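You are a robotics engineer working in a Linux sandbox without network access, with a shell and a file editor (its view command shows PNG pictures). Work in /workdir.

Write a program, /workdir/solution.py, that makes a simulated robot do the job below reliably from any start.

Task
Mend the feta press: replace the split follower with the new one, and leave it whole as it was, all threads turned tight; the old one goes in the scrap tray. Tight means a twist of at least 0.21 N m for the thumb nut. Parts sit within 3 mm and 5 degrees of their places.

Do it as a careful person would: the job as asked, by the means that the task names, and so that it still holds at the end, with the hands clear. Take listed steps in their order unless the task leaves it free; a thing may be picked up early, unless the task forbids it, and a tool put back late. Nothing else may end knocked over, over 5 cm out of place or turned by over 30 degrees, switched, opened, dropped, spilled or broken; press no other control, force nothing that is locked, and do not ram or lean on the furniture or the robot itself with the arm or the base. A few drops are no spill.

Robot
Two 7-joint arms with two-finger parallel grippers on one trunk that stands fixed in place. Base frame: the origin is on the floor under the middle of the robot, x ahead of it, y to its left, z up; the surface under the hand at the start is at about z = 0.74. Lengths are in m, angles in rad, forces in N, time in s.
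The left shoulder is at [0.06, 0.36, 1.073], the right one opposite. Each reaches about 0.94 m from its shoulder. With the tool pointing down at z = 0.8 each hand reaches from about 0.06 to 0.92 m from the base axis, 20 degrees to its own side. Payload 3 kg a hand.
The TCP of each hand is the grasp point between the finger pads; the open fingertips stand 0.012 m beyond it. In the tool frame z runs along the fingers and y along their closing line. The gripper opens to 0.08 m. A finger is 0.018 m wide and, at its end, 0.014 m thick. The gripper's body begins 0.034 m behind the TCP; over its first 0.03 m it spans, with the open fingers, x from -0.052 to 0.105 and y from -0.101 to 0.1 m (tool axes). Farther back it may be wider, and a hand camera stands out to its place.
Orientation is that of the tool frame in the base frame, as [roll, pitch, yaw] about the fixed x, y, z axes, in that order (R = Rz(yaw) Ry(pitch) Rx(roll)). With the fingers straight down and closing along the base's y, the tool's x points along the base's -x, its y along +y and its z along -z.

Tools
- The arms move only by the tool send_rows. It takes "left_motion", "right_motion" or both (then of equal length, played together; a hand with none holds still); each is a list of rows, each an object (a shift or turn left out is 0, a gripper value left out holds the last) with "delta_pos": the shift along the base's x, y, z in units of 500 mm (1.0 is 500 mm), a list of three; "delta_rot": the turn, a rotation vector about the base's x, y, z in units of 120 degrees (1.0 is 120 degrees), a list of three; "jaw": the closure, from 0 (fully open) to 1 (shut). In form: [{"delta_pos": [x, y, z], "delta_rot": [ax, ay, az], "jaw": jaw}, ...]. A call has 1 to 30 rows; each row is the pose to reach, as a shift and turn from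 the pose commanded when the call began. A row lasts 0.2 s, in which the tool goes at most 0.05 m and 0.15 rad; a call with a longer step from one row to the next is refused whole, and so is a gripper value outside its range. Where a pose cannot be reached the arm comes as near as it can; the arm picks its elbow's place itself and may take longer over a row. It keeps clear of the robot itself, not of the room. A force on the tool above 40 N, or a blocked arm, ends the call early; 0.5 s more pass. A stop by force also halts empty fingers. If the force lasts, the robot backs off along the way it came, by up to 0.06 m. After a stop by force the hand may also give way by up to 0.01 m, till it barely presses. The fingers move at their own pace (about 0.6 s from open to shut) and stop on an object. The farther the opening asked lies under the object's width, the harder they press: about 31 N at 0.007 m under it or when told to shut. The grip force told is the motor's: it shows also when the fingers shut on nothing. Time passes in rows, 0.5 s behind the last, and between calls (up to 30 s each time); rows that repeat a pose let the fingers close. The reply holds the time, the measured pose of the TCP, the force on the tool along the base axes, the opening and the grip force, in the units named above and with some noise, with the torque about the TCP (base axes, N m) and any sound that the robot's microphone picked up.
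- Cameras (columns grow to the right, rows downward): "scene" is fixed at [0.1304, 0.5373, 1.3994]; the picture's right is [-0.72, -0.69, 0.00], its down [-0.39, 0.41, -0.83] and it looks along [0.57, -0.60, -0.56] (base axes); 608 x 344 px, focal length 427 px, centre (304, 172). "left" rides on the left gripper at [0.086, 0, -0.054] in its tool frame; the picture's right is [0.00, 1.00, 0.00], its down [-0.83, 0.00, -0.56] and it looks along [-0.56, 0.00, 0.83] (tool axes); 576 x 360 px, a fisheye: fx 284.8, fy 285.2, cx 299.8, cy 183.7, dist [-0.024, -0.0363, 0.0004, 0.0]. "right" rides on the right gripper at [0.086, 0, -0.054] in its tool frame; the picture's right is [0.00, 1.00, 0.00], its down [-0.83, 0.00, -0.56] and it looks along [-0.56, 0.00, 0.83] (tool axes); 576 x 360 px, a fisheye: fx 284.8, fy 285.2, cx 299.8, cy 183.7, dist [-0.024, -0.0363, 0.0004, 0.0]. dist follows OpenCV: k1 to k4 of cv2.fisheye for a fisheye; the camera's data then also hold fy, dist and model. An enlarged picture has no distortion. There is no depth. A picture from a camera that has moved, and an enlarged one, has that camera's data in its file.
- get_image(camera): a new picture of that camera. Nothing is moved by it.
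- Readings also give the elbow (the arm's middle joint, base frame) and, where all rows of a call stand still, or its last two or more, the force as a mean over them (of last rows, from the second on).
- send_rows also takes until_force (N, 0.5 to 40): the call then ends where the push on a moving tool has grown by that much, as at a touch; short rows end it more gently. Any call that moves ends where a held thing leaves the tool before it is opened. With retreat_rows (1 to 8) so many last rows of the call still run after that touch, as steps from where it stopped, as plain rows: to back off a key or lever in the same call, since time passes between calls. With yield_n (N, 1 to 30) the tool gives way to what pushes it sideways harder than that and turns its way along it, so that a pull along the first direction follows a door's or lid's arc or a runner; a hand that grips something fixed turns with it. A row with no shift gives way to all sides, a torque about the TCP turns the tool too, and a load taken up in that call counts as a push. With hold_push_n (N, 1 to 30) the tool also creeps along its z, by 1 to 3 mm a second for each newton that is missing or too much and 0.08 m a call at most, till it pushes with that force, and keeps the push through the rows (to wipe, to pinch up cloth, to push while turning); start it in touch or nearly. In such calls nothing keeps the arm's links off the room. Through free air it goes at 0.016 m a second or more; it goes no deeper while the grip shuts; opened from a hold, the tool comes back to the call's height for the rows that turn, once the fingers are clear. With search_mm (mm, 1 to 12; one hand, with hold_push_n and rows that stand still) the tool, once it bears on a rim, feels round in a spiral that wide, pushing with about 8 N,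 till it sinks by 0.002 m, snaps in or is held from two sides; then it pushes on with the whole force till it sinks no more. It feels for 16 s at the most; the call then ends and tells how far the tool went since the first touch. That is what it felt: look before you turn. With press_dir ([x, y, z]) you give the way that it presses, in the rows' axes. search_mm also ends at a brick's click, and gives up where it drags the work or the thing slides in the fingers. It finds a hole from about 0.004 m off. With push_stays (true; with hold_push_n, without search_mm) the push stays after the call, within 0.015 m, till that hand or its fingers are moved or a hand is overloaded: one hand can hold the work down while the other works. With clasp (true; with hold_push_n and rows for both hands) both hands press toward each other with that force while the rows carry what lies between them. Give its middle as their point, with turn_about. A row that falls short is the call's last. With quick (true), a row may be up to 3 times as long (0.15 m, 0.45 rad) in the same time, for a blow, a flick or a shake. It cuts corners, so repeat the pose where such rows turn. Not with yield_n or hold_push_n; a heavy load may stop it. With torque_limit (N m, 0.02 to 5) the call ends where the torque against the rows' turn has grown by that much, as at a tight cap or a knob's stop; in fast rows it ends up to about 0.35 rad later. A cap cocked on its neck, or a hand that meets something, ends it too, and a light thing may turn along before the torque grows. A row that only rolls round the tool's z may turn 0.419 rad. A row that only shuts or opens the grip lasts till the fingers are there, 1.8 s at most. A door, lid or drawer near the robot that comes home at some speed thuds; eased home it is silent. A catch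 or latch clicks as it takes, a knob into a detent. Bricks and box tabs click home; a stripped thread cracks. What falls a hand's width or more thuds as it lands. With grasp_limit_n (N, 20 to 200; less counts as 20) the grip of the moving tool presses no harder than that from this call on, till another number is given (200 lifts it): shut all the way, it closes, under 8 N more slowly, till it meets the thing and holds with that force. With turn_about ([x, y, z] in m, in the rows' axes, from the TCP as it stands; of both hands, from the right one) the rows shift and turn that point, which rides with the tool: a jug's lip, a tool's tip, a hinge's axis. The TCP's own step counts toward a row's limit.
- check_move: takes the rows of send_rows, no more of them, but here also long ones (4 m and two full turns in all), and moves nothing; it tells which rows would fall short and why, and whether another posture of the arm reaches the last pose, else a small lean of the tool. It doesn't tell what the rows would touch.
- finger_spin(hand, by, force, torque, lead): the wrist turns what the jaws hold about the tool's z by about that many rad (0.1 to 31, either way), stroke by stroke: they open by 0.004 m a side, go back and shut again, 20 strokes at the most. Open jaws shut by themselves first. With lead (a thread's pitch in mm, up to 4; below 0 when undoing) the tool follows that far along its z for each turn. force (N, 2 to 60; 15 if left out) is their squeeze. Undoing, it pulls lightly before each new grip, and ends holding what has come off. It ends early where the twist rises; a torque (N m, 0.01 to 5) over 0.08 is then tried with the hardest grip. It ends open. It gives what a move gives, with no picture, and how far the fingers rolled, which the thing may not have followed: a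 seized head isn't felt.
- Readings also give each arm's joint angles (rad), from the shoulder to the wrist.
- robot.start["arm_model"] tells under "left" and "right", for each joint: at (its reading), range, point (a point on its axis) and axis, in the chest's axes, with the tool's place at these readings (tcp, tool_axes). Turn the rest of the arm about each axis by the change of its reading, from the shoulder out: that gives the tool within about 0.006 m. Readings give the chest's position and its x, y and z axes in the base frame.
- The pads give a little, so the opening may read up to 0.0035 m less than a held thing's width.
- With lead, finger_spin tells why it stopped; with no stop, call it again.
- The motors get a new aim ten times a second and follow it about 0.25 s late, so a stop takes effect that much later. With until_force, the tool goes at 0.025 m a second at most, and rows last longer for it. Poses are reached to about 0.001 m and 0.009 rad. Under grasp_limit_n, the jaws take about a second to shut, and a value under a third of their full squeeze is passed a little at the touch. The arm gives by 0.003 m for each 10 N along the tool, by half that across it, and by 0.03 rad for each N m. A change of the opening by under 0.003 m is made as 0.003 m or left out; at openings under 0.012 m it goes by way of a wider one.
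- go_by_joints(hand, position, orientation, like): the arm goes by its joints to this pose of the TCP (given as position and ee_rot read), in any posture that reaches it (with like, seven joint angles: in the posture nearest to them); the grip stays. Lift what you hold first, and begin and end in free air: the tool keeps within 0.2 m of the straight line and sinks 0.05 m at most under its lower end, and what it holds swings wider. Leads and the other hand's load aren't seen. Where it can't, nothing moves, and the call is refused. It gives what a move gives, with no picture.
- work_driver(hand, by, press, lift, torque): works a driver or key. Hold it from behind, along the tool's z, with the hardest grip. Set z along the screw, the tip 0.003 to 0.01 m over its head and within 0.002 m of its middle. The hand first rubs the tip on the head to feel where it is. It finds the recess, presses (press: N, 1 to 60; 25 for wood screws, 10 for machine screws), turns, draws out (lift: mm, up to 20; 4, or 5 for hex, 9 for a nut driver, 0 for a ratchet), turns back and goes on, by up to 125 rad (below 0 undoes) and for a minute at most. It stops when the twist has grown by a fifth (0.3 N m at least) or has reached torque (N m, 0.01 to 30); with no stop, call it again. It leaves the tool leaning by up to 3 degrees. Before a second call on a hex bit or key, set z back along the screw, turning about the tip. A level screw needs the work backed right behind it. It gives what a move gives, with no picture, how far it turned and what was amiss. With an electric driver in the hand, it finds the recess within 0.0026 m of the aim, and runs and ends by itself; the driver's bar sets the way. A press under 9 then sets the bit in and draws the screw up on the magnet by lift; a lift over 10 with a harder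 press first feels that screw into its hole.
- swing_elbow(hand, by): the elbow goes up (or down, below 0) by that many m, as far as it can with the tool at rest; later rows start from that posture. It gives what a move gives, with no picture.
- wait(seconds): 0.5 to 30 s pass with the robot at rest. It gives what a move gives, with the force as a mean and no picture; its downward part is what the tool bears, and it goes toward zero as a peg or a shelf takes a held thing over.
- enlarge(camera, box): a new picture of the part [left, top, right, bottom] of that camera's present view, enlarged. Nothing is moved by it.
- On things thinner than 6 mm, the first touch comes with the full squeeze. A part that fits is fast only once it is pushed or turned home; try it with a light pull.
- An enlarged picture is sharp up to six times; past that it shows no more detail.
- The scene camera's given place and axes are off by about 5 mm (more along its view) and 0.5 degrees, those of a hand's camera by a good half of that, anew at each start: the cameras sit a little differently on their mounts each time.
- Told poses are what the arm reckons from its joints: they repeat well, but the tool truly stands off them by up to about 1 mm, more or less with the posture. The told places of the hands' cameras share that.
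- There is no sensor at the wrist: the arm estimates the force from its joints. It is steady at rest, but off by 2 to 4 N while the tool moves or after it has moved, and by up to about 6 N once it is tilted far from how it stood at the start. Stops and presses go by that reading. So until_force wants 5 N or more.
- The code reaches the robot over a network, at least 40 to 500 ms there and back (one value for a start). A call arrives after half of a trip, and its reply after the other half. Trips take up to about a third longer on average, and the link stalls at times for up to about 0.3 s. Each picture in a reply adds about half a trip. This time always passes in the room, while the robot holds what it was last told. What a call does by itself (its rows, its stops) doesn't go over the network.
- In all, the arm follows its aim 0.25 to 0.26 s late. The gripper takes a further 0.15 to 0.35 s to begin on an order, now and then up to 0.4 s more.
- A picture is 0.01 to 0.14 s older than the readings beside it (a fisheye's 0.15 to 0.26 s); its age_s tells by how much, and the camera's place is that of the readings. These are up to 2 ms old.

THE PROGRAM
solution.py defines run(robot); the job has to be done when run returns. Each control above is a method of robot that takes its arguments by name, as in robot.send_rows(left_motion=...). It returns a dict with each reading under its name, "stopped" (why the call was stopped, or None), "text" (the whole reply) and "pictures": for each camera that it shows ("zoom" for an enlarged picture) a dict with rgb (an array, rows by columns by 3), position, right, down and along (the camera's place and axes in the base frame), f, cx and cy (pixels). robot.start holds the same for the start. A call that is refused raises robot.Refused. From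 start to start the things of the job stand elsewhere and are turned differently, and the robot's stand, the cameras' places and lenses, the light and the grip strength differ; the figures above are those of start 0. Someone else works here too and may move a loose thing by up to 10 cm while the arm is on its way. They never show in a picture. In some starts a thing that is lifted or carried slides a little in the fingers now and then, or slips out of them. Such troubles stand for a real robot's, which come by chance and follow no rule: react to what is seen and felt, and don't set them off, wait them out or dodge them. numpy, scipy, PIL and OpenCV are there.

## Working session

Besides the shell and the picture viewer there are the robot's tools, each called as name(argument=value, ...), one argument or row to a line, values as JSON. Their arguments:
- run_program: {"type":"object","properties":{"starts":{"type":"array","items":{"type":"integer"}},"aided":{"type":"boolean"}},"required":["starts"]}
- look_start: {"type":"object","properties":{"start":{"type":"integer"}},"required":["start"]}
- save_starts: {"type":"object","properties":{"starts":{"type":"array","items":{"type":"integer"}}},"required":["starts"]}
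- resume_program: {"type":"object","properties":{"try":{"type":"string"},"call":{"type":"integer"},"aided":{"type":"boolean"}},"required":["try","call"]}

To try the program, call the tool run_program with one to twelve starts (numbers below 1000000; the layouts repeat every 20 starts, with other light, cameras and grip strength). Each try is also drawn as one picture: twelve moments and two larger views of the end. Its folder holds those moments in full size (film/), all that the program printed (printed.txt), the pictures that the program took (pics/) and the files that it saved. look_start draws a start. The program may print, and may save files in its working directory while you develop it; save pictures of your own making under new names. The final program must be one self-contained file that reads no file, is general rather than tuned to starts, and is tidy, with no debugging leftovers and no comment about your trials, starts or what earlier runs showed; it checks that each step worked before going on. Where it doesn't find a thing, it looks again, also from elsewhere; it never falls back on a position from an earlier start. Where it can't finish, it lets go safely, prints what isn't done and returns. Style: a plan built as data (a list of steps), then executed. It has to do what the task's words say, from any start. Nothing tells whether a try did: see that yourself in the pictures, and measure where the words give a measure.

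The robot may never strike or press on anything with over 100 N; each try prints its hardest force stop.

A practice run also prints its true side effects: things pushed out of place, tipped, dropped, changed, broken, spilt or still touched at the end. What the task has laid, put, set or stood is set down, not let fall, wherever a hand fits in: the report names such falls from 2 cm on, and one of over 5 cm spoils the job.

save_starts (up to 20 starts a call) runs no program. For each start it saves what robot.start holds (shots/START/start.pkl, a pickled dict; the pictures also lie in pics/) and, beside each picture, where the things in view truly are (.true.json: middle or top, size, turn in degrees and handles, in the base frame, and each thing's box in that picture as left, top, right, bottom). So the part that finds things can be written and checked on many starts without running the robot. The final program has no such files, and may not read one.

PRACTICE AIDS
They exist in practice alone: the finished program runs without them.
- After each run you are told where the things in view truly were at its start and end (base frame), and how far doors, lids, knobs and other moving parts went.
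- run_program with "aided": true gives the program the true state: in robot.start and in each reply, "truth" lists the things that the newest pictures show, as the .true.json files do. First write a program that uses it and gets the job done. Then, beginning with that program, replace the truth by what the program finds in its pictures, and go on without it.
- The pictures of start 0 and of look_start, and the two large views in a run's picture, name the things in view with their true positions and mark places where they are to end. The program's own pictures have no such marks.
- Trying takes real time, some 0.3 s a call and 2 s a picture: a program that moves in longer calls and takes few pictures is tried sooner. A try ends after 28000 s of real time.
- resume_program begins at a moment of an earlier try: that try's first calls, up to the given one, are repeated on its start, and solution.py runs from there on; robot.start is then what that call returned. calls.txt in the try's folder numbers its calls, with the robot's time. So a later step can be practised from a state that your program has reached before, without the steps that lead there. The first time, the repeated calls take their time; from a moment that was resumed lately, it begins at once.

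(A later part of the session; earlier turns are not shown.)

```bash
cd /workdir && sed -n '422,770p' runs/015_start41/log.txt | cut -c1-170 | grep -v "steady" | awk 'NR<=0 || 1' | sed -n '72,350p' | cut -c1-150
```

```text
 858.8 STEP run_down left nut 0.0012
 860.6   #485 l n2  [547.4, 57.1, 954.2] y-2.62 e [-0.3, 0.2, -0.8] F [0.5, 0.6, 1.0] Tz -0.08 w43.2 j7 -1.50 
 866.0   #486 l n20 o51 [393.8, 375.3, 954.7] y0.00 e [0.4, 0.1, -0.3] F [1.0, -0.6, 1.5] Tz 0.0 w51.3 j7 0.50 
 868.5   #487 l n5  [393.4, 374.9, 795.3] y0.00 e [-0.0, -0.3, -0.6] F [-1.0, 0.3, 2.3] Tz 0.05 w51.3 j7 0.62 
 868.5  GAUGE 129_l_left_nut OK 0.78/0.71 w0.27 [392.9, 375.2, 740.0] d [-0.4, -0.0, 0.1] yaw 8.5 tilt 0.7  
 872.0   #489 l n10  [392.9, 375.5, 753.4] y0.00 e [-0.2, 0.4, -0.6] F [-0.2, -0.1, 2.8] Tz 0.12 w51.3 j7 0.94 
 872.0  GAUGE 130_l_left_nut OK 0.77/0.66 w0.29 [392.7, 375.3, 739.5] d [-0.2, 0.1, -0.5] yaw 8.5 tilt 0.8  
 873.9   #491 l n2  [392.9, 375.5, 753.4] y0.00 e [-0.0, 0.3, -0.1] F [-0.2, -0.1, 2.8] Tz 0.12 w51.3 j7 0.94 
 875.9   #492 l n0 o0 [392.9, 375.4, 753.3] y0.00 e [-0.0, 0.2, -0.2] F [-0.2, -0.2, 2.9] Tz 0.12 w30.6 j7 0.94 
 877.3   #493 l n3  [393.1, 375.5, 768.1] y0.00 e [0.2, 0.3, -0.4] F [-0.3, -1.6, 1.5] Tz 0.09 w30.6 j7 0.83 
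 877.3  GAUGE 131_l_left_nut OK 0.69/0.50 w0.29 [393.5, 374.6, 753.9] d [0.5, -0.9, -0.4] yaw 8.5 tilt 0.4 grip [-0.4, -0.9, 14.2] 
 880.9   #495 l n6  [392.6, 375.5, 956.7] y0.00 e [-0.3, 0.3, -0.3] F [1.5, -0.8, 1.7] Tz -0.03 w30.6 j7 0.47 
 883.3   #496 l n7  [545.7, 208.2, 956.2] y0.00 e [0.1, -0.2, -0.8] F [1.3, -0.1, 1.2] Tz 0.04 w30.6 j7 0.20 
 884.5   #497 l n2  [545.4, 208.4, 942.5] y0.00 e [-0.2, -0.0, -0.5] F [-0.2, 0.7, 2.7] Tz 0.05 w30.6 j7 0.14 
 884.5  GAUGE 132_l_left_stud OK 0.81/0.67 w0.04 [551.9, 205.7, 907.0] d [6.3, -2.7, 0.0] yaw 0.4 tilt 0.0  
 886.5   #499 l n2  [552.0, 205.9, 942.3] y0.00 e [0.1, 0.2, -0.7] F [1.8, -0.2, 2.6] Tz -0.03 w30.6 j7 0.12 
 886.5  GAUGE 133_l_left_stud OK 0.79/0.68 w0.04 [551.6, 205.8, 907.0] d [-0.3, 0.1, 0.0] yaw 0.4 tilt 0.0  
 886.5  GAUGE 134_l_left_nut OK 0.72/0.48 w0.30 [552.3, 204.6, 928.1] d [-0.1, -0.4, -0.0] yaw 8.6 tilt 0.4 grip [-0.2, -1.3, 14.2] 
 889.1   #502 l n2  [550.9, 207.0, 923.6] y0.00 e [-0.5, -0.1, -0.7] F [0.2, 0.2, -0.2] Tz 0.04 w30.6 j7 0.07 
 890.4   #503 l n2  [552.0, 207.2, 924.2] y0.00 e [0.6, 0.1, -0.1] F [0.1, -0.4, 0.3] Tz 0.08 w30.6 j7 0.07 
 891.7   #504 l n2  [551.0, 207.4, 924.3] y0.00 e [-0.4, 0.3, 0.0] F [1.3, -0.7, -0.9] Tz 0.11 w30.6 j7 0.07 
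 894.4   #505 l n10  [550.6, 207.5, 917.2] y0.00 e [0.0, 0.0, 0.0] F [0.7, -1.2, 2.1] Tz 0.15 w29.1 j7 0.05 STOP stopped in row 9 (left hand): the for
 895.6   #506 l n0 o47 [551.5, 207.1, 917.1] y0.00 e [0.9, -0.4, -0.1] F [1.4, -1.5, 1.7] Tz 0.12 w47.1 j7 0.05 
 897.3   #507 l n4  [551.5, 207.7, 958.9] y0.00 e [0.9, 0.2, -0.3] F [1.0, 0.6, 0.4] Tz -0.05 w47.1 j7 0.17 
 897.3  GAUGE 135_l_left_nut OK 0.80/0.70 w0.27 [550.2, 206.3, 902.9] d [-0.5, 0.1, -0.1] yaw 9.0 tilt 0.7  
 899.4   #509 l n2 o51 [550.4, 206.1, 958.9] y0.00 e [0.1, -0.3, 0.0] F [-0.4, -0.1, 1.6] Tz 0.0 w51.3 j7 0.19 
 899.4  GAUGE 136_l_left_nut OK 0.80/0.68 w0.27 [549.9, 206.4, 903.4] d [-0.3, 0.1, 0.5] yaw 9.0 tilt 0.6  
 902.9   #511 l n10  [550.9, 206.2, 917.0] y0.00 e [0.8, -0.3, -0.4] F [0.9, -0.3, 2.9] Tz 0.18 w51.3 j7 0.05 
 902.9  GAUGE 137_l_left_nut OK 0.78/0.65 w0.29 [549.4, 206.2, 903.2] d [-0.5, -0.2, -0.2] yaw 9.0 tilt 0.7  
 904.8   #513 l n2  [550.9, 206.2, 917.0] y0.00 e [1.3, -0.0, -0.2] F [1.0, -0.4, 2.9] Tz 0.18 w51.3 j7 0.05 
 906.0   #514 l n2  [549.6, 205.7, 917.0] y0.00 e [0.0, -0.5, -0.2] F [1.3, -0.2, 1.3] Tz 0.15 w51.3 j7 0.04 
 908.0   #515 l n3 o43 [549.9, 206.5, 917.3] y1.14 e [0.3, 0.3, 0.1] F [0.7, -0.4, 0.1] Tz -0.04 w43.2 j7 1.06 
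 908.0  GAUGE 138_l_left_nut OK 0.78/0.68 w0.28 [550.2, 205.6, 903.1] d [0.8, -0.6, -0.1] yaw 9.0 tilt 0.8  
 912.4   #517 l n10 o0 [549.8, 207.7, 916.5] y-2.78 e [0.2, 1.5, 0.1] F [0.4, 5.8, 0.6] Tz -0.09 w31.5 j7 -2.60 
 914.3   #518 l n0 o43 [549.8, 207.8, 916.5] y-2.78 e [0.2, 1.6, 0.1] F [0.6, 1.0, 1.5] Tz -0.05 w43.2 j7 -2.61 
 915.5   #519 l n2  [549.5, 207.0, 916.4] y-2.78 e [-0.0, -0.4, -0.0] F [2.4, -0.5, 0.3] Tz -0.04 w43.2 j7 -2.60 
 918.6   #520 l n10 o43 [549.1, 207.0, 916.4] y0.99 e [-0.4, -0.4, -0.0] F [0.2, -0.2, 1.2] Tz -0.06 w43.2 j7 0.87 
 918.6  GAUGE 139_l_left_nut OK 0.83/0.72 w0.26 [549.4, 206.5, 902.4] d [-0.9, 0.8, -0.7] yaw 9.0 tilt 0.8  
 922.9   #522 l n10 o0 [549.7, 207.7, 915.7] y-2.94 e [0.2, 0.3, 0.1] F [1.8, 2.2, 2.7] Tz -0.08 w29.4 j7 -2.77 
 924.3   #523 l n0 o43 [549.5, 206.9, 915.7] y-2.94 e [-0.0, -0.5, 0.1] F [0.0, -0.3, 1.3] Tz -0.05 w43.2 j7 -2.77 
 925.6   #524 l n2  [549.9, 207.9, 915.9] y-2.94 e [-0.1, -0.1, 0.3] F [-0.4, 0.3, 2.7] Tz -0.05 w43.2 j7 -2.77 
 928.8   #525 l n10 o43 [549.3, 207.0, 915.5] y1.01 e [-0.7, -1.0, -0.1] F [0.0, -2.6, 1.6] Tz -0.11 w43.2 j7 0.84 
 928.8  GAUGE 140_l_left_nut OK 0.83/0.70 w0.26 [549.2, 205.7, 901.5] d [-0.2, -0.7, -0.8] yaw 9.0 tilt 0.8  
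 933.1   #527 l n10 o0 [549.5, 207.8, 914.6] y-2.91 e [-0.5, -0.2, -0.3] F [-0.6, 0.1, 2.0] Tz -0.08 w29.4 j7 -2.75 
 934.5   #528 l n0 o43 [549.5, 207.7, 914.6] y-2.91 e [-0.5, -0.3, -0.3] F [0.1, -0.8, 1.6] Tz -0.05 w43.2 j7 -2.75 
 937.6   #529 l n10 o43 [549.5, 208.0, 914.7] y1.01 e [-0.5, -0.0, -0.2] F [0.9, -0.1, 1.3] Tz -0.09 w43.2 j7 0.84 
 937.6  GAUGE 141_l_left_nut OK 0.82/0.67 w0.27 [548.8, 205.7, 900.8] d [-0.3, -0.0, -0.7] yaw 9.0 tilt 0.9  
 942.2   #531 l n10 o0 [548.9, 207.4, 914.3] y-2.92 e [-1.1, -0.6, 0.2] F [-2.9, 1.5, 2.8] Tz 0.11 w29.4 j7 -2.75 
 943.6   #532 l n0 o43 [550.0, 207.2, 914.4] y-2.92 e [0.0, -0.8, 0.3] F [2.4, -0.9, 1.2] Tz 0.08 w43.2 j7 -2.75 
 944.9   #533 l n2  [548.6, 208.3, 914.0] y-2.92 e [-0.1, -0.3, -0.1] F [1.2, -1.2, 0.7] Tz 0.08 w43.2 j7 -2.75 
 948.0   #534 l n10 o43 [548.8, 208.5, 914.5] y1.01 e [0.1, -0.1, 0.4] F [1.1, -1.0, 0.6] Tz 0.0 w43.2 j7 0.86 
 948.0  GAUGE 142_l_left_nut OK 0.79/0.65 w0.27 [548.9, 205.8, 900.2] d [0.1, 0.1, -0.6] yaw 9.0 tilt 1.0  
 950.1   #536 l n2  [548.7, 206.8, 913.8] y1.01 e [-0.1, -0.1, -0.1] F [-0.2, 0.2, 1.6] Tz 0.01 w43.2 j7 0.85 
 953.8   #537 l n10 o0 [549.5, 207.9, 913.1] y-2.92 e [0.7, 1.0, -0.0] F [2.6, 3.9, 1.2] Tz 0.0 w29.4 j7 -2.75 
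 955.5   #538 l n0 o43 [549.5, 207.9, 913.1] y-2.92 e [0.7, 1.0, -0.0] F [0.5, -0.3, 1.5] Tz 0.01 w43.2 j7 -2.76 
 956.7   #539 l n2  [549.3, 207.0, 912.9] y-2.92 e [-0.1, -0.9, -0.2] F [0.5, 0.6, 2.8] Tz 0.04 w43.2 j7 -2.75 
 959.8   #540 l n10 o43 [549.3, 207.9, 913.4] y1.01 e [-0.1, -0.0, 0.3] F [1.4, -1.1, 2.5] Tz -0.01 w43.2 j7 0.82 
 959.8  GAUGE 143_l_left_nut OK 0.81/0.68 w0.26 [548.3, 205.9, 899.5] d [-0.6, 0.1, -0.7] yaw 9.0 tilt 0.9  
 964.1   #542 l n10 o0 [548.5, 208.1, 912.7] y-2.92 e [-0.9, 0.2, 0.4] F [-3.5, 0.9, -0.6] Tz -0.17 w29.4 j7 -2.76 
 965.8   #543 l n0 o43 [548.5, 208.1, 912.7] y-2.92 e [-0.9, 0.2, 0.4] F [0.6, 0.1, -1.1] Tz -0.16 w43.2 j7 -2.76 
 967.0   #544 l n2  [548.5, 208.1, 912.6] y-2.92 e [0.2, -0.0, 0.3] F [1.7, 0.4, -1.1] Tz -0.13 w43.2 j7 -2.75 
 970.1   #545 l n10 o43 [548.0, 207.8, 912.2] y1.01 e [-0.3, -0.3, -0.1] F [0.4, 1.1, 1.4] Tz 0.04 w43.2 j7 0.83 
 970.1  GAUGE 144_l_left_nut OK 0.83/0.70 w0.26 [548.2, 205.8, 898.6] d [-0.1, -0.0, -0.9] yaw 9.0 tilt 0.9  
 974.6   #547 l n10 o0 [548.0, 208.2, 911.5] y-2.91 e [-0.3, 0.1, -0.1] F [3.5, 3.2, 2.3] Tz -0.02 w29.4 j7 -2.75 
 976.1   #548 l n0 o43 [547.9, 207.6, 911.6] y-2.91 e [-0.4, -0.5, 0.0] F [2.5, -0.6, 2.3] Tz -0.01 w43.2 j7 -2.75 
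 977.3   #549 l n2  [548.2, 208.6, 911.6] y-2.91 e [-0.4, -0.5, 0.0] F [2.0, 0.3, 1.8] Tz 0.0 w43.2 j7 -2.75 
 980.4   #550 l n10 o43 [548.7, 209.1, 911.9] y1.02 e [0.1, 0.0, 0.3] F [0.3, 0.2, 0.8] Tz -0.08 w43.2 j7 0.84 
 980.4  GAUGE 145_l_left_nut OK 0.81/0.68 w0.27 [548.0, 206.4, 897.8] d [-0.3, 0.6, -0.9] yaw 9.0 tilt 0.9  
 982.3   #552 l n2  [548.0, 207.0, 911.7] y1.02 e [-0.1, -0.3, 0.2] F [0.7, -1.2, 0.8] Tz 0.01 w43.2 j7 0.84 
 986.1   #553 l n10 o0 [548.7, 208.5, 910.8] y-2.91 e [0.6, 1.2, 0.1] F [4.9, 3.4, 1.9] Tz -0.15 w29.4 j7 -2.75 
 987.8   #554 l n0 o43 [548.7, 208.5, 910.9] y-2.91 e [0.6, 1.2, 0.2] F [2.0, -1.1, 2.0] Tz -0.12 w43.2 j7 -2.76 
 989.1   #555 l n2  [548.7, 208.5, 910.8] y-2.91 e [-0.2, 0.1, 0.1] F [0.8, 0.3, 1.6] Tz -0.14 w43.2 j7 -2.75 
 992.1   #556 l n10 o43 [549.0, 208.2, 910.5] y1.02 e [0.1, -0.2, -0.2] F [-0.9, -0.4, 2.5] Tz -0.01 w43.2 j7 0.84 
 992.1  GAUGE 146_l_left_nut OK 0.81/0.67 w0.26 [547.5, 206.6, 897.2] d [-0.4, 0.2, -0.6] yaw 9.0 tilt 0.8  
 995.6   #558 l n6 o0 [548.3, 208.1, 909.9] y-1.27 e [-0.6, -0.3, -0.3] F [2.9, -0.6, 2.2] Tz -0.03 w29.4 j7 -1.18 
 996.9   #559 l n0 o43 [548.3, 208.1, 909.9] y-1.27 e [-0.6, -0.3, -0.3] F [1.9, 0.4, 2.2] Tz -0.01 w43.2 j7 -1.18 
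 998.3   #560 l n3  [548.4, 208.4, 950.1] y-1.27 e [-0.5, -0.0, -0.1] F [0.9, 1.1, 1.9] Tz -0.04 w43.2 j7 -1.07 
 998.3 STEP tighten left nut
 999.7   #561 l n2  [548.5, 208.6, 955.1] y-1.27 e [-0.4, 0.2, 0.1] F [1.4, 0.3, 3.0] Tz -0.06 w43.2 j7 -1.06 
1003.3   #562 l n11 o51 [547.0, 205.9, 955.0] y0.00 e [-0.6, -0.8, -0.0] F [1.6, -0.7, 2.0] Tz 0.09 w51.3 j7 0.19 
1004.7   #563 l n2  [547.0, 206.0, 952.9] y0.00 e [-0.6, -0.7, -0.3] F [1.5, -1.4, 2.5] Tz 0.13 w51.3 j7 0.18 
1004.7  GAUGE 147_l_left_nut OK 0.79/0.69 w0.27 [548.0, 207.4, 896.2] d [0.5, 0.8, -1.0] yaw 9.0 tilt 0.4  
1008.2   #565 l n10  [547.6, 207.1, 909.9] y0.00 e [-0.5, -0.4, -0.3] F [0.2, -1.0, 3.2] Tz -0.02 w51.3 j7 0.04 
1008.2  GAUGE 148_l_left_nut OK 0.78/0.65 w0.29 [547.4, 207.6, 896.4] d [-0.6, 0.1, 0.2] yaw 9.0 tilt 0.6  
1010.1   #567 l n2  [547.6, 207.0, 910.0] y0.00 e [0.0, -0.5, -0.4] F [0.3, -1.0, 3.1] Tz 0.0 w51.3 j7 0.04 
1012.5   #568 l n3 o43 [547.5, 207.0, 910.6] y1.14 e [-0.1, -0.5, 0.2] F [0.6, -1.1, 1.4] Tz -0.01 w42.3 j7 1.05 
1012.5  GAUGE 149_l_left_nut OK 0.80/0.70 w0.28 [548.0, 206.7, 896.5] d [0.6, -0.8, 0.1] yaw 9.0 tilt 0.8  
1015.1   #570 l n0 o0 [547.5, 206.9, 910.5] y1.14 e [-0.1, -0.6, 0.1] F [0.8, -1.5, 1.9] Tz -0.05 w29.1 j7 1.05 
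1016.1   #571 l n1  [547.4, 207.0, 910.5] y1.06 e [-0.2, -0.5, 0.1] F [1.3, -0.4, 2.1] Tz 0.01 w29.1 j7 0.98 
1017.2   #572 l n1  [547.2, 207.1, 910.4] y0.98 e [-0.4, -0.4, 0.1] F [-1.3, -0.9, 2.7] Tz 0.01 w29.1 j7 0.91 
1018.2   #573 l n1  [547.1, 207.2, 910.4] y0.90 e [-0.5, -0.3, 0.1] F [-1.6, 1.2, 3.7] Tz -0.04 w29.1 j7 0.84 
1019.3   #574 l n1  [547.0, 207.3, 910.4] y0.82 e [-0.6, -0.2, 0.1] F [-0.9, -1.5, 2.8] Tz -0.07 w29.1 j7 0.77 
1020.3   #575 l n1  [546.9, 207.3, 910.4] y0.74 e [-0.7, -0.2, 0.1] F [-2.0, 0.1, 2.4] Tz -0.01 w29.1 j7 0.70 
1021.4   #576 l n1  [546.9, 207.4, 910.4] y0.66 e [-0.7, -0.1, 0.1] F [-0.6, -0.3, 2.4] Tz 0.13 w29.1 j7 0.64 
1022.4   #577 l n1  [546.8, 207.5, 910.3] y0.58 e [-0.8, -0.0, 0.0] F [-3.3, 0.7, 2.4] Tz 0.04 w29.1 j7 0.57 
1023.5   #578 l n1  [546.8, 207.6, 910.3] y0.50 e [-0.8, 0.1, 0.1] F [-2.1, -0.8, 5.5] Tz 0.0 w29.1 j7 0.50 
1024.5   #579 l n1  [546.8, 207.8, 910.3] y0.42 e [-0.8, 0.3, 0.1] F [-1.8, 1.3, 3.9] Tz -0.04 w29.1 j7 0.43 
1025.6   #580 l n1  [546.6, 207.9, 910.3] y0.34 e [-1.0, 0.4, 0.1] F [-3.1, 4.0, 3.4] Tz -0.05 w29.1 j7 0.35 
1026.7   #581 l n1  [546.6, 208.0, 910.3] y0.26 e [-1.0, 0.5, 0.1] F [-3.3, 0.5, 3.0] Tz -0.02 w29.1 j7 0.28 
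1027.7   #582 l n1  [546.6, 208.1, 910.3] y0.18 e [-1.0, 0.6, 0.1] F [-2.4, 1.0, 2.9] Tz 0.01 w29.1 j7 0.21 
1028.8   #583 l n1  [546.6, 208.3, 910.2] y0.10 e [-1.0, 0.8, 0.0] F [-4.6, 2.7, 4.9] Tz 0.12 w29.1 j7 0.14 
1029.8   #584 l n1  [546.6, 208.4, 910.2] y0.02 e [-1.0, 0.9, 0.1] F [-0.2, 1.0, 3.5] Tz -0.08 w29.1 j7 0.07 
1030.8   #585 l n1  [546.5, 208.5, 909.9] y-0.06 e [-1.1, 1.0, -0.2] F [-0.9, 2.1, 3.3] Tz 0.02 w29.1 j7 -0.00 
1031.9   #586 l n1  [546.6, 208.7, 909.9] y-0.14 e [-1.0, 1.2, -0.2] F [-1.1, 2.1, 3.8] Tz 0.03 w29.1 j7 -0.08 
1033.0   #587 l n1  [546.6, 208.8, 909.9] y-0.22 e [-1.0, 1.3, -0.2] F [-1.2, 3.8, 1.7] Tz -0.08 w29.1 j7 -0.15 
1034.0   #588 l n1  [546.7, 208.9, 909.9] y-0.30 e [-0.9, 1.4, -0.2] F [-1.2, 4.6, 3.8] Tz -0.04 w29.1 j7 -0.23 
1035.1   #589 l n1  [546.7, 209.0, 909.9] y-0.38 e [-0.9, 1.5, -0.2] F [1.1, 5.2, 2.9] Tz -0.02 w29.1 j7 -0.30 
1036.2   #590 l n1  [546.9, 209.1, 909.9] y-0.46 e [-0.7, 1.6, -0.1] F [-0.8, 6.7, 1.6] Tz -0.06 w29.1 j7 -0.38 
1037.2   #591 l n1  [547.0, 209.2, 909.9] y-0.54 e [-0.6, 1.7, -0.1] F [-2.5, 3.5, 1.6] Tz 0.01 w29.1 j7 -0.45 
1038.3   #592 l n1  [547.1, 209.3, 909.9] y-0.62 e [-0.5, 1.8, -0.1] F [-1.3, 3.4, 4.7] Tz -0.02 w29.1 j7 -0.53 
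1039.3   #593 l n1  [547.2, 209.4, 909.9] y-0.70 e [-0.4, 1.9, -0.1] F [0.4, 5.4, 3.3] Tz -0.05 w29.1 j7 -0.60 
1040.4   #594 l n1  [547.3, 209.5, 909.9] y-0.78 e [-0.3, 2.0, -0.1] F [-1.8, 4.9, 2.8] Tz 0.02 w29.1 j7 -0.68 
1041.4   #595 l n1  [547.4, 209.5, 909.9] y-0.86 e [-0.2, 2.0, -0.1] F [-1.8, 4.6, 3.8] Tz -0.08 w29.1 j7 -0.76 
1042.5   #596 l n1  [547.6, 209.4, 909.9] y-0.94 e [0.0, 1.9, -0.1] F [-1.2, 7.0, 1.5] Tz -0.07 w29.1 j7 -0.83 
1043.5   #597 l n1  [547.7, 209.4, 909.9] y-1.02 e [0.1, 1.9, -0.0] F [2.3, 6.6, 2.0] Tz 0.04 w29.1 j7 -0.91 
1044.6   #598 l n1  [547.8, 209.5, 909.9] y-1.10 e [0.2, 2.0, -0.0] F [4.2, 4.8, 0.8] Tz 0.02 w29.1 j7 -0.99 
1045.6   #599 l n1  [547.9, 209.5, 909.9] y-1.18 e [0.3, 2.0, -0.0] F [2.3, 5.5, 2.8] Tz -0.03 w29.1 j7 -1.05 
1046.7   #600 l n1  [548.0, 209.5, 909.9] y-1.26 e [0.4, 2.0, 0.0] F [2.1, 6.2, 3.2] Tz -0.06 w29.1 j7 -1.13 
1047.8   #601 l n1  [548.1, 209.5, 909.9] y-1.34 e [0.5, 2.0, 0.0] F [2.3, 6.6, 0.4] Tz 0.07 w29.1 j7 -1.21 
1048.9   #602 l n1  [548.1, 209.8, 909.9] y-1.42 e [0.5, 2.3, 0.0] F [2.2, 6.0, 1.9] Tz 0.14 w29.1 j7 -1.29 
1050.0   #603 l n1  [548.2, 209.8, 909.8] y-1.50 e [0.6, 2.3, -0.0] F [1.5, 6.5, 2.1] Tz 0.07 w29.1 j7 -1.36 
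1051.1   #604 l n1  [548.3, 209.7, 909.8] y-1.58 e [0.7, 2.2, -0.0] F [1.2, 4.2, 1.8] Tz 0.16 w29.1 j7 -1.45 
1052.1   #605 l n1  [548.4, 209.7, 909.8] y-1.66 e [0.8, 2.2, -0.0] F [2.3, 5.2, 1.8] Tz 0.08 w29.1 j7 -1.52 
1053.2   #606 l n1  [548.5, 209.6, 909.8] y-1.74 e [0.9, 2.1, 0.0] F [2.5, 5.2, 2.3] Tz 0.05 w29.1 j7 -1.60 
1054.2   #607 l n1  [548.0, 209.7, 909.8] y-1.82 e [0.4, 2.2, 0.0] F [4.5, 4.0, 2.2] Tz -0.03 w29.1 j7 -1.68 
1055.3   #608 l n1  [548.0, 209.7, 909.8] y-1.90 e [0.4, 2.2, 0.0] F [2.6, 7.2, 3.2] Tz 0.0 w29.1 j7 -1.74 
1056.3   #609 l n1  [548.0, 209.6, 909.8] y-1.98 e [0.4, 2.1, 0.1] F [2.0, 5.6, 0.5] Tz 0.07 w29.1 j7 -1.82 
1057.4   #610 l n1  [548.0, 209.5, 909.7] y-2.06 e [0.4, 2.0, -0.0] F [3.7, 4.7, 1.8] Tz 0.1 w29.1 j7 -1.90 
1059.2   #611 l n0 o43 [548.0, 209.5, 909.8] y-2.06 e [0.4, 2.0, 0.1] F [1.0, 0.5, 1.8] Tz 0.08 w43.2 j7 -1.90 
1060.5   #612 l n2  [547.9, 208.6, 909.8] y-2.06 e [-0.3, 0.0, 0.1] F [1.0, 0.7, 1.2] Tz 0.04 w43.2 j7 -1.90 
1060.5  WRING 0.00 []
1062.9   #613 l n7 o43 [548.5, 207.9, 910.4] y0.72 e [0.3, -0.7, 0.7] F [0.4, -1.7, 2.4] Tz 0.06 w43.2 j7 0.69 
1062.9  GAUGE 150_l_left_nut OK 0.74/0.62 w0.29 [546.6, 206.1, 895.8] d [-1.4, -0.6, -0.7] yaw 9.0 tilt 1.0  
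1065.0   #615 l n2  [546.8, 207.3, 909.7] y0.72 e [-0.2, -0.1, 0.4] F [1.1, -0.9, 1.9] Tz 0.05 w43.2 j7 0.68 
1066.9   #616 l n0 o0 [546.6, 207.2, 909.8] y0.72 e [-0.4, -0.2, 0.5] F [2.4, -1.2, 1.5] Tz 0.04 w31.2 j7 0.68 
1068.0   #617 l n1  [546.6, 207.2, 909.8] y0.64 e [-0.4, -0.2, 0.5] F [1.2, 0.2, 1.6] Tz 0.11 w31.2 j7 0.61 
1069.0   #618 l n1  [546.6, 207.3, 909.8] y0.56 e [-0.4, -0.1, 0.5] F [2.3, 0.2, 1.2] Tz 0.05 w31.2 j7 0.55 
1070.1   #619 l n1  [546.5, 207.3, 909.8] y0.48 e [-0.5, -0.1, 0.6] F [-0.4, 0.0, 1.9] Tz -0.02 w31.2 j7 0.47 
1071.2   #620 l n1  [546.5, 207.4, 909.7] y0.40 e [-0.5, 0.0, 0.5] F [-1.6, -0.9, 4.2] Tz -0.07 w31.2 j7 0.40 
1072.2   #621 l n1  [546.5, 207.5, 909.7] y0.32 e [-0.5, 0.1, 0.5] F [1.7, 1.4, 3.3] Tz -0.13 w31.2 j7 0.33 
1073.6   #622 l n1  [546.5, 207.5, 909.7] y0.24 e [-0.5, 0.1, 0.5] F [1.2, 2.3, 4.9] Tz -0.03 w31.2 j7 0.26 
1074.6   #623 l n1  [546.4, 207.6, 909.7] y0.16 e [-0.6, 0.2, 0.5] F [1.1, 1.3, 2.6] Tz -0.12 w31.2 j7 0.19 
1075.7   #624 l n1  [546.4, 207.6, 909.7] y0.08 e [-0.6, 0.2, 0.5] F [2.5, 0.6, 1.9] Tz -0.01 w31.2 j7 0.12 
1076.7   #625 l n1  [546.5, 207.7, 909.7] y0.00 e [-0.5, 0.3, 0.6] F [-1.7, 4.4, 2.0] Tz 0.01 w31.2 j7 0.04 
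1077.8   #626 l n1  [546.5, 207.7, 909.6] y-0.08 e [-0.5, 0.3, 0.5] F [-0.6, 3.1, 3.9] Tz 0.07 w31.2 j7 -0.04 
1078.8   #627 l n1  [546.5, 207.7, 909.6] y-0.16 e [-0.5, 0.3, 0.5] F [-0.4, 3.4, 4.6] Tz 0.05 w31.2 j7 -0.10 
1079.9   #628 l n1  [546.5, 207.8, 909.6] y-0.24 e [-0.5, 0.4, 0.5] F [-0.4, 4.8, 4.0] Tz 0.06 w31.2 j7 -0.18 
1080.9   #629 l n1  [546.6, 207.8, 909.6] y-0.32 e [-0.4, 0.4, 0.5] F [-1.6, 5.1, 1.8] Tz 0.04 w31.2 j7 -0.24 
1082.0   #630 l n1  [546.7, 207.8, 909.6] y-0.40 e [-0.3, 0.4, 0.5] F [2.5, 3.0, 2.9] Tz 0.03 w31.2 j7 -0.32 
1083.1   #631 l n1  [546.7, 207.8, 909.6] y-0.48 e [-0.3, 0.4, 0.6] F [1.9, 2.4, 3.2] Tz 0.04 w31.2 j7 -0.39 
1084.2   #632 l n1  [546.7, 207.9, 909.6] y-0.56 e [-0.3, 0.5, 0.6] F [1.9, 2.3, 1.0] Tz -0.01 w31.2 j7 -0.47 
1085.3   #633 l n1  [546.7, 207.9, 909.5] y-0.64 e [-0.3, 0.5, 0.5] F [0.7, 3.1, 1.3] Tz 0.01 w31.2 j7 -0.55 
1086.3   #634 l n1  [546.8, 207.9, 909.5] y-0.72 e [-0.2, 0.5, 0.5] F [2.4, 3.3, 1.4] Tz 0.03 w31.2 j7 -0.62 
1087.4   #635 l n1  [546.8, 208.0, 909.5] y-0.80 e [-0.2, 0.6, 0.5] F [3.7, 3.7, 1.0] Tz 0.02 w31.2 j7 -0.70 
1088.4   #636 l n1  [546.8, 208.0, 909.5] y-0.88 e [-0.2, 0.6, 0.5] F [0.6, 3.1, 0.3] Tz -0.02 w31.2 j7 -0.78 
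1089.5   #637 l n1  [546.9, 208.0, 909.5] y-0.96 e [-0.1, 0.6, 0.6] F [1.5, 1.5, 0.8] Tz -0.04 w31.2 j7 -0.84 
1090.5   #638 l n1  [546.9, 208.0, 909.5] y-1.04 e [-0.1, 0.6, 0.6] F [2.4, 2.8, 1.7] Tz 0.01 w31.2 j7 -0.92 
1091.6   #639 l n1  [547.0, 208.1, 909.4] y-1.12 e [-0.0, 0.7, 0.5] F [2.8, 0.6, 2.0] Tz -0.05 w31.2 j7 -1.00 
1092.6   #640 l n1  [547.0, 208.1, 909.4] y-1.20 e [-0.0, 0.7, 0.5] F [1.9, 2.5, 1.7] Tz -0.06 w31.2 j7 -1.07 
1093.7   #641 l n1  [547.1, 208.1, 909.4] y-1.28 e [0.1, 0.7, 0.5] F [3.1, 2.2, 2.3] Tz -0.11 w31.2 j7 -1.15 
1094.7   #642 l n1  [547.1, 208.1, 909.4] y-1.36 e [0.1, 0.7, 0.5] F [2.2, 3.7, 2.0] Tz -0.05 w31.2 j7 -1.23 
1095.8   #643 l n1  [547.2, 208.1, 909.4] y-1.44 e [0.2, 0.7, 0.5] F [1.5, 2.8, 1.9] Tz 0.01 w31.2 j7 -1.30 
1096.8   #644 l n1  [547.2, 208.0, 909.4] y-1.52 e [0.2, 0.6, 0.6] F [2.9, 1.4, 2.0] Tz -0.04 w31.2 j7 -1.39 
1097.9   #645 l n1  [547.2, 208.2, 909.3] y-1.60 e [0.2, 0.8, 0.5] F [2.2, 3.5, 3.7] Tz 0.05 w31.2 j7 -1.45 
1098.9   #646 l n1  [547.2, 208.2, 909.2] y-1.68 e [0.2, 0.8, 0.4] F [3.8, 2.6, 3.7] Tz -0.03 w31.2 j7 -1.53 
1100.0   #647 l n1  [547.3, 208.2, 909.2] y-1.76 e [0.3, 0.8, 0.4] F [2.5, 2.8, 2.1] Tz 0.13 w31.2 j7 -1.61 
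1101.0   #648 l n1  [547.3, 208.2, 909.2] y-1.84 e [0.3, 0.8, 0.4] F [1.1, 3.4, 2.2] Tz 0.08 w31.2 j7 -1.68 
1102.1   #649 l n1  [547.4, 208.1, 909.2] y-1.92 e [0.4, 0.7, 0.4] F [0.4, 2.5, 2.2] Tz 0.05 w31.2 j7 -1.77 
1103.1   #650 l n1  [547.4, 208.1, 909.2] y-2.00 e [0.4, 0.7, 0.5] F [2.8, 1.4, 3.2] Tz 0.03 w31.2 j7 -1.84 
1104.2   #651 l n1  [547.5, 208.0, 909.2] y-2.08 e [0.5, 0.6, 0.5] F [2.3, 2.0, 3.6] Tz -0.07 w31.2 j7 -1.92 
1105.2   #652 l n1  [547.5, 208.0, 909.2] y-2.16 e [0.5, 0.6, 0.5] F [3.1, 3.3, 1.6] Tz -0.09 w31.2 j7 -2.00 
1106.3   #653 l n1  [547.5, 207.9, 909.1] y-2.24 e [0.5, 0.5, 0.4] F [2.9, 2.9, 2.7] Tz -0.03 w31.2 j7 -2.08 
1107.3   #654 l n1  [547.6, 207.9, 909.1] y-2.32 e [0.6, 0.5, 0.4] F [1.4, 3.0, 0.7] Tz -0.01 w31.2 j7 -2.16 
1108.4   #655 l n1  [546.9, 208.0, 909.1] y-2.40 e [-0.1, 0.6, 0.4] F [1.5, 3.1, 2.9] Tz -0.07 w31.2 j7 -2.23 
1109.5   #656 l n1  [546.9, 207.9, 909.1] y-2.48 e [-0.1, 0.5, 0.5] F [3.2, 1.9, 1.0] Tz 0.05 w31.2 j7 -2.31 
1110.9   #657 l n0 o43 [546.7, 206.8, 910.4] y-2.48 e [-0.3, -0.6, 1.8] F [0.2, -3.1, 1.6] Tz -0.05 w43.2 j7 -2.31 
1112.2   #658 l n2  [546.8, 207.8, 910.3] y-2.48 e [-1.0, -0.8, 1.7] F [-0.1, -1.5, 1.8] Tz -0.02 w43.2 j7 -2.32 
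1112.2  WRING 0.00 []
1114.8   #659 l n8 o43 [547.7, 208.3, 910.3] y0.42 e [0.9, 0.5, 0.0] F [1.0, -2.5, 2.3] Tz 0.02 w43.2 j7 0.36 
1114.8  GAUGE 151_l_left_nut OK 0.75/0.62 w0.30 [545.6, 205.9, 895.2] d [-1.0, -0.2, -0.6] yaw 9.0 tilt 0.7  
1116.8   #661 l n2  [546.2, 207.0, 909.1] y0.42 e [0.7, 0.9, -0.4] F [2.2, 0.1, 1.2] Tz -0.03 w43.2 j7 0.35 
1118.8   #662 l n0 o0 [546.2, 207.1, 909.1] y0.42 e [0.7, 1.0, -0.4] F [2.6, 0.2, 1.3] Tz -0.07 w30.6 j7 0.35 
1120.5   #663 l n1  [546.4, 207.3, 909.0] y0.34 e [0.9, 1.2, -0.5] F [4.0, 2.3, -0.2] Tz -0.01 w29.1 j7 0.28 
1121.6   #664 l n1  [546.4, 207.3, 909.0] y0.26 e [0.9, 1.2, -0.5] F [1.8, 1.2, 2.6] Tz -0.02 w29.1 j7 0.22 
1122.6   #665 l n1  [546.4, 207.3, 909.0] y0.18 e [0.9, 1.2, -0.5] F [2.7, 5.1, 2.9] Tz 0.05 w29.1 j7 0.14 
1123.7   #666 l n1  [546.4, 207.3, 908.9] y0.10 e [0.9, 1.2, -0.5] F [1.6, 2.9, 1.5] Tz 0.12 w29.1 j7 0.08 
1124.7   #667 l n1  [546.4, 207.3, 908.9] y0.02 e [0.9, 1.2, -0.5] F [3.2, 4.5, 2.0] Tz 0.12 w29.1 j7 0.00 
1125.8   #668 l n1  [546.4, 207.3, 908.9] y-0.06 e [0.9, 1.2, -0.5] F [-0.5, 4.9, 3.0] Tz 0.17 w29.1 j7 -0.07 
1126.9   #669 l n1  [546.3, 207.3, 908.9] y-0.14 e [0.8, 1.2, -0.5] F [2.7, 4.7, 1.1] Tz 0.28 w29.1 j7 -0.13 
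1127.9   #670 l n1  [546.3, 207.3, 908.9] y-0.22 e [0.8, 1.2, -0.5] F [-0.5, 4.3, 4.9] Tz 0.26 w29.1 j7 -0.20 
1129.0   #671 l n1  [546.3, 207.3, 908.9] y-0.30 e [0.8, 1.2, -0.5] F [-0.4, 5.3, 2.5] Tz 0.28 w29.1 j7 -0.27 
1130.0   #672 l n1  [546.3, 207.3, 908.9] y-0.38 e [0.8, 1.2, -0.5] F [3.2, 4.6, 2.3] Tz 0.31 w29.1 j7 -0.34 
1131.1   #673 l n1  [546.3, 207.3, 908.9] y-0.46 e [0.8, 1.2, -0.4] F [2.2, 3.2, 0.6] Tz 0.36 w29.1 j7 -0.42 
1132.1   #674 l n1  [546.3, 207.3, 908.8] y-0.54 e [0.8, 1.2, -0.5] F [3.1, 2.8, 3.1] Tz 0.33 w29.1 j7 -0.49 
1133.2   #675 l n1  [546.3, 207.3, 908.8] y-0.62 e [0.8, 1.2, -0.5] F [2.4, 3.5, 1.5] Tz 0.38 w29.1 j7 -0.56 
1134.2   #676 l n1  [546.3, 207.3, 908.8] y-0.70 e [0.8, 1.2, -0.5] F [2.1, 1.0, 0.6] Tz 0.37 w29.1 j7 -0.64 
1135.3   #677 l n1  [546.5, 207.4, 908.8] y-0.78 e [1.0, 1.3, -0.5] F [2.6, 2.4, 2.2] Tz 0.41 w29.1 j7 -0.69 
1136.3   #678 l n1  [546.7, 207.3, 908.8] y-0.86 e [1.2, 1.2, -0.5] F [4.4, 3.9, 1.3] Tz 0.62 w29.1 j7 -0.76 
1137.4   #679 l n1  [547.0, 207.3, 908.8] y-0.94 e [1.5, 1.2, -0.4] F [5.3, 1.0, -0.7] Tz 0.59 w29.4 j7 -0.85 
1138.5   #680 l n1  [547.3, 207.4, 908.7] y-1.02 e [1.8, 1.3, -0.5] F [2.7, 3.8, 1.8] Tz 0.71 w29.4 j7 -0.93 
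1139.5   #681 l n1  [547.2, 207.7, 908.7] y-1.10 e [1.7, 1.6, -0.5] F [6.4, 3.3, 1.8] Tz 0.73 w29.4 j7 -0.99 
1140.6   #682 l n1  [547.3, 207.3, 908.7] y-1.18 e [1.8, 1.2, -0.5] F [4.6, 3.0, 0.1] Tz 0.6 w30.3 j7 -1.07 
1142.5   #683 l n0 o43 [547.4, 207.2, 908.7] y-1.18 e [1.9, 1.1, -0.5] F [-0.2, 1.7, 1.4] Tz 0.03 w43.2 j7 -1.07 
1143.7   #684 l n2  [546.9, 206.5, 908.8] y-1.18 e [0.2, 0.0, -0.4] F [-0.2, -0.9, 1.5] Tz 0.1 w43.2 j7 -1.09 
1147.7  WRING 0.57 []
1150.5   #689 l n6 o43 [547.1, 206.8, 909.0] y1.09 e [0.4, 0.3, -0.2] F [1.3, -0.5, 0.7] Tz -0.02 w43.2 j7 0.92 
1150.5  GAUGE 152_l_left_nut OK 0.83/0.73 w0.27 [547.2, 206.0, 895.2] d [1.6, 0.1, -0.0] yaw 9.0 tilt 1.0  
1153.1   #691 l n0 o0 [547.3, 206.9, 909.1] y1.09 e [0.6, 0.4, -0.1] F [0.7, -0.3, 1.8] Tz 0.01 w30.9 j7 0.91 
1154.2   #692 l n1  [547.3, 207.0, 909.1] y1.01 e [0.6, 0.5, -0.1] F [0.9, -0.9, 1.0] Tz 0.4 w31.2 j7 0.85 
1155.2   #693 l n1  [547.3, 207.0, 909.0] y0.93 e [0.6, 0.5, -0.2] F [0.4, 0.2, 2.2] Tz 0.34 w31.2 j7 0.78 
1156.3   #694 l n1  [547.6, 207.4, 909.0] y0.85 e [0.9, 0.9, -0.1] F [2.1, 1.9, 1.7] Tz 0.22 w31.2 j7 0.71 
1157.3   #695 l n1  [547.1, 206.9, 909.0] y0.77 e [0.4, 0.4, -0.1] F [-2.8, 1.2, 2.2] Tz 0.09 w30.9 j7 0.63 
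1158.4   #696 l n1  [547.2, 207.0, 908.9] y0.69 e [0.5, 0.5, -0.2] F [-4.6, 1.1, 2.3] Tz -0.02 w30.6 j7 0.56 
1159.4   #697 l n1  [547.5, 207.3, 908.9] y0.61 e [0.8, 0.8, -0.2] F [-2.4, 1.6, 1.7] Tz -0.18 w29.7 j7 0.49 
1160.5   #698 l n1  [546.8, 206.9, 908.9] y0.53 e [0.1, 0.4, -0.2] F [-2.9, -1.4, 5.4] Tz 0.3 w29.4 j7 0.43 
1161.5   #699 l n1  [547.8, 206.7, 908.8] y0.45 e [1.1, 0.2, -0.3] F [0.7, 0.0, 1.4] Tz 0.66 w29.7 j7 0.37 
1162.7   #700 l n1  [548.2, 207.1, 908.7] y0.37 e [1.5, 0.6, -0.3] F [-0.2, -2.1, 2.3] Tz 0.65 w30.3 j7 0.30 
1164.1   #701 l n0 o43 [548.3, 207.1, 908.7] y0.37 e [1.6, 0.6, -0.3] F [0.4, -1.5, 1.1] Tz 0.02 w43.2 j7 0.28 
1168.1  WRING 0.63 []
1170.1   #706 l n3  [547.6, 206.7, 949.3] y0.37 e [0.9, 0.2, 0.3] F [-1.0, -1.2, 3.4] Tz 0.03 w43.2 j7 0.38 
1170.1 STEP tighten right nut
1171.4   #707 l n2  [547.4, 206.7, 954.9] y0.37 e [0.7, 0.2, -0.1] F [2.1, -0.1, 1.5] Tz -0.01 w43.2 j7 0.39 
1173.9   #708 l n5 o51 [547.7, 56.2, 954.8] y0.00 e [1.1, 0.3, -0.2] F [1.5, -0.2, 1.8] Tz -0.01 w51.3 j7 0.24 
1175.1   #709 l n2  [547.8, 56.4, 951.9] y0.00 e [1.2, 0.5, 0.4] F [1.2, 0.9, 0.0] Tz 0.03 w51.3 j7 0.23 
1175.1  GAUGE 153_l_right_nut OK 0.82/0.71 w0.25 [545.9, 56.0, 897.0] d [-0.7, 0.1, 1.5] yaw 0.4 tilt 0.7  
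1178.7   #711 l n10  [546.8, 56.3, 911.3] y0.00 e [0.8, 0.2, 0.3] F [1.9, -1.1, 1.0] Tz -0.03 w51.3 j7 0.17 
1178.7  GAUGE 154_l_right_nut OK 0.78/0.68 w0.29 [545.7, 55.8, 896.5] d [-0.2, -0.1, -0.5] yaw 0.4 tilt 0.7  
1180.6   #713 l n2  [546.8, 56.4, 911.2] y0.00 e [1.0, 0.5, 0.7] F [2.0, -1.1, 0.9] Tz -0.01 w51.3 j7 0.17 
1181.9   #714 l n2  [545.9, 56.6, 910.2] y0.00 e [0.1, 0.7, -0.3] F [2.5, -0.7, 0.6] Tz -0.05 w51.3 j7 0.17 
1183.2   #715 l n2  [545.7, 55.4, 909.9] y0.00 e [-0.1, -0.5, -0.6] F [2.1, -0.8, 0.7] Tz -0.06 w51.3 j7 0.17 
1185.0   #716 l n3 o43 [546.3, 55.9, 910.4] y1.01 e [0.5, -0.0, -0.1] F [0.7, -1.0, 2.4] Tz -0.02 w43.2 j7 1.08 
1185.0  GAUGE 155_l_right_nut OK 0.83/0.70 w0.25 [546.1, 55.5, 896.5] d [0.4, -0.3, 0.0] yaw 0.3 tilt 0.9  
1187.1   #718 l n0 o0 [545.7, 55.8, 909.9] y1.01 e [-0.1, -0.1, -0.6] F [1.2, -1.8, 1.8] Tz 0.05 w31.2 j7 1.07 
1188.2   #719 l n1  [545.8, 56.1, 909.9] y0.93 e [-0.0, 0.2, -0.6] F [-0.2, -0.1, 2.7] Tz 0.37 w31.2 j7 1.01 
1189.3   #720 l n1  [545.2, 55.5, 909.8] y0.85 e [-0.6, -0.4, -0.6] F [-1.2, 0.4, 1.9] Tz 0.23 w31.2 j7 0.94 
1190.3   #721 l n1  [545.3, 55.8, 909.8] y0.77 e [-0.5, -0.1, -0.6] F [-1.6, 0.0, 2.5] Tz 0.15 w31.2 j7 0.87 
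1191.4   #722 l n1  [545.7, 56.2, 909.7] y0.69 e [-0.1, 0.3, -0.7] F [-1.4, 0.1, 2.3] Tz 0.05 w30.6 j7 0.79 
1192.5   #723 l n1  [544.8, 55.8, 909.8] y0.61 e [-1.0, -0.1, -0.6] F [-1.6, 1.8, 1.4] Tz -0.02 w30.0 j7 0.71 
1193.5   #724 l n1  [545.1, 56.2, 909.8] y0.53 e [-0.7, 0.3, -0.6] F [-1.2, 1.6, 0.6] Tz 0.1 w29.1 j7 0.64 
1194.6   #725 l n1  [545.3, 56.2, 909.9] y0.45 e [-0.5, 0.3, -0.5] F [-0.9, 1.7, 1.7] Tz 0.46 w29.1 j7 0.58 
1195.6   #726 l n1  [545.3, 56.3, 909.8] y0.37 e [-0.5, 0.4, -0.5] F [-2.2, 3.3, 1.0] Tz 0.51 w29.1 j7 0.51 
1196.7   #727 l n1  [545.7, 57.5, 909.6] y0.29 e [-0.1, 1.6, -0.7] F [-1.4, 3.1, 2.2] Tz 0.47 w29.1 j7 0.43 
1197.7   #728 l n1  [546.3, 58.6, 909.8] y0.21 e [0.5, 2.7, -0.5] F [-1.1, 7.3, 2.1] Tz 0.28 w29.1 j7 0.36 
1198.8   #729 l n1  [546.6, 57.5, 909.8] y0.13 e [0.8, 1.6, -0.5] F [-1.1, 5.0, 1.3] Tz 0.21 w29.1 j7 0.29 
1199.8   #730 l n1  [546.5, 57.5, 909.8] y0.05 e [0.7, 1.6, -0.5] F [2.1, 4.0, 2.1] Tz 0.49 w29.1 j7 0.23 
1200.9   #731 l n1  [546.4, 57.4, 909.8] y-0.03 e [0.6, 1.5, -0.5] F [2.5, 3.2, 3.2] Tz 0.51 w29.1 j7 0.15 
1201.9   #732 l n1  [546.1, 57.2, 909.8] y-0.11 e [0.3, 1.3, -0.4] F [1.2, 4.2, 1.4] Tz 0.68 w29.1 j7 0.09 
1203.0   #733 l n1  [546.1, 57.2, 909.7] y-0.19 e [0.3, 1.3, -0.5] F [-1.5, 4.0, 4.1] Tz 0.57 w29.1 j7 0.01 
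1204.1   #734 l n1  [545.9, 56.9, 909.7] y-0.27 e [0.1, 1.0, -0.5] F [0.7, 2.4, 2.1] Tz 0.69 w29.1 j7 -0.06 
1205.2   #735 l n1  [545.9, 57.0, 909.7] y-0.35 e [0.1, 1.1, -0.5] F [1.3, 2.6, 3.0] Tz 0.71 w29.1 j7 -0.13 
1206.3   #736 l n1  [546.0, 57.1, 909.7] y-0.43 e [0.2, 1.2, -0.5] F [1.5, 4.3, 2.7] Tz 0.67 w29.1 j7 -0.20 
1207.3   #737 l n1  [545.7, 57.3, 909.7] y-0.51 e [-0.1, 1.4, -0.5] F [-1.6, 4.0, 3.1] Tz 0.46 w29.4 j7 -0.27 
1208.4   #738 l n1  [546.6, 57.5, 909.7] y-0.59 e [0.8, 1.6, -0.5] F [1.3, 3.8, 3.0] Tz 0.68 w29.4 j7 -0.35 
1209.4   #739 l n1  [546.3, 57.2, 909.7] y-0.67 e [0.5, 1.3, -0.4] F [-0.7, 5.6, 1.4] Tz 0.77 w29.1 j7 -0.41 
1210.5   #740 l n1  [546.1, 56.8, 909.7] y-0.75 e [0.3, 0.9, -0.4] F [3.1, 4.6, 1.7] Tz 0.63 w29.7 j7 -0.49 
1212.2   #741 l n0 o43 [546.4, 56.7, 909.9] y-0.75 e [0.6, 0.8, -0.2] F [0.7, -0.5, 2.3] Tz -0.02 w42.6 j7 -0.50 
1213.4   #742 l n2  [546.4, 56.9, 909.9] y-0.75 e [-0.0, -0.3, -0.2] F [2.1, -0.1, 1.8] Tz -0.04 w42.6 j7 -0.52 
1217.5  WRING 0.73 []
1219.8   #747 l n4 o43 [547.0, 56.6, 910.2] y0.64 e [0.6, -0.6, 0.1] F [1.2, 0.6, 0.8] Tz 0.05 w42.6 j7 0.74 
1219.8  GAUGE 156_l_right_nut OK 0.77/0.68 w0.29 [546.3, 54.5, 896.4] d [0.2, -1.0, -0.1] yaw 0.3 tilt 1.1  
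1222.7   #749 l n0 o0 [546.3, 55.9, 910.2] y0.64 e [-0.1, -1.3, 0.1] F [-0.3, -3.9, 1.8] Tz 0.03 w30.9 j7 0.74 
1223.8   #750 l n1  [547.4, 56.4, 910.2] y0.56 e [1.0, -0.8, 0.1] F [2.1, -2.1, 0.2] Tz 0.35 w31.2 j7 0.68 
1224.9   #751 l n1  [547.4, 56.3, 910.2] y0.48 e [1.0, -0.9, 0.1] F [3.7, -3.9, 1.9] Tz 0.31 w31.2 j7 0.60 
1225.9   #752 l n1  [547.5, 56.3, 910.2] y0.40 e [1.1, -0.9, 0.1] F [4.6, -3.7, 2.2] Tz 0.21 w31.2 j7 0.53 
1227.0   #753 l n1  [547.0, 56.0, 910.2] y0.32 e [0.6, -1.2, 0.1] F [2.9, -2.8, 1.3] Tz 0.07 w30.9 j7 0.45 
1228.1   #754 l n1  [547.4, 56.1, 910.2] y0.24 e [1.0, -1.1, 0.2] F [4.9, -2.9, 0.9] Tz -0.13 w30.3 j7 0.37 
1229.1   #755 l n1  [547.0, 56.0, 910.1] y0.16 e [0.6, -1.2, 0.1] F [2.0, -5.0, 2.0] Tz -0.23 w29.7 j7 0.30 
1230.3   #756 l n1  [547.5, 56.1, 910.2] y0.08 e [1.1, -1.1, 0.2] F [3.1, -4.5, 2.4] Tz 0.27 w29.1 j7 0.25 
1231.3   #757 l n1  [546.2, 56.5, 910.3] y0.00 e [-0.2, -0.7, 0.3] F [1.0, -4.9, 1.7] Tz 0.55 w29.1 j7 0.18 
1232.4   #758 l n1  [546.2, 56.5, 910.3] y-0.08 e [-0.2, -0.7, 0.3] F [2.0, -2.8, 1.9] Tz 0.77 w29.4 j7 0.12 
1233.4   #759 l n1  [546.4, 56.4, 910.2] y-0.16 e [-0.0, -0.8, 0.2] F [1.0, -4.5, 0.9] Tz 0.69 w30.0 j7 0.04 
1234.9   #760 l n0 o43 [546.7, 56.9, 910.5] y-0.16 e [0.3, -0.3, 0.5] F [2.7, -2.7, 1.1] Tz -0.01 w42.9 j7 0.02 
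1238.9  WRING 0.74 []
1240.9   #765 l n3  [546.2, 56.6, 950.3] y-0.16 e [-0.2, -0.6, 0.3] F [-0.1, -1.1, 2.7] Tz 0.03 w42.9 j7 0.08 
```

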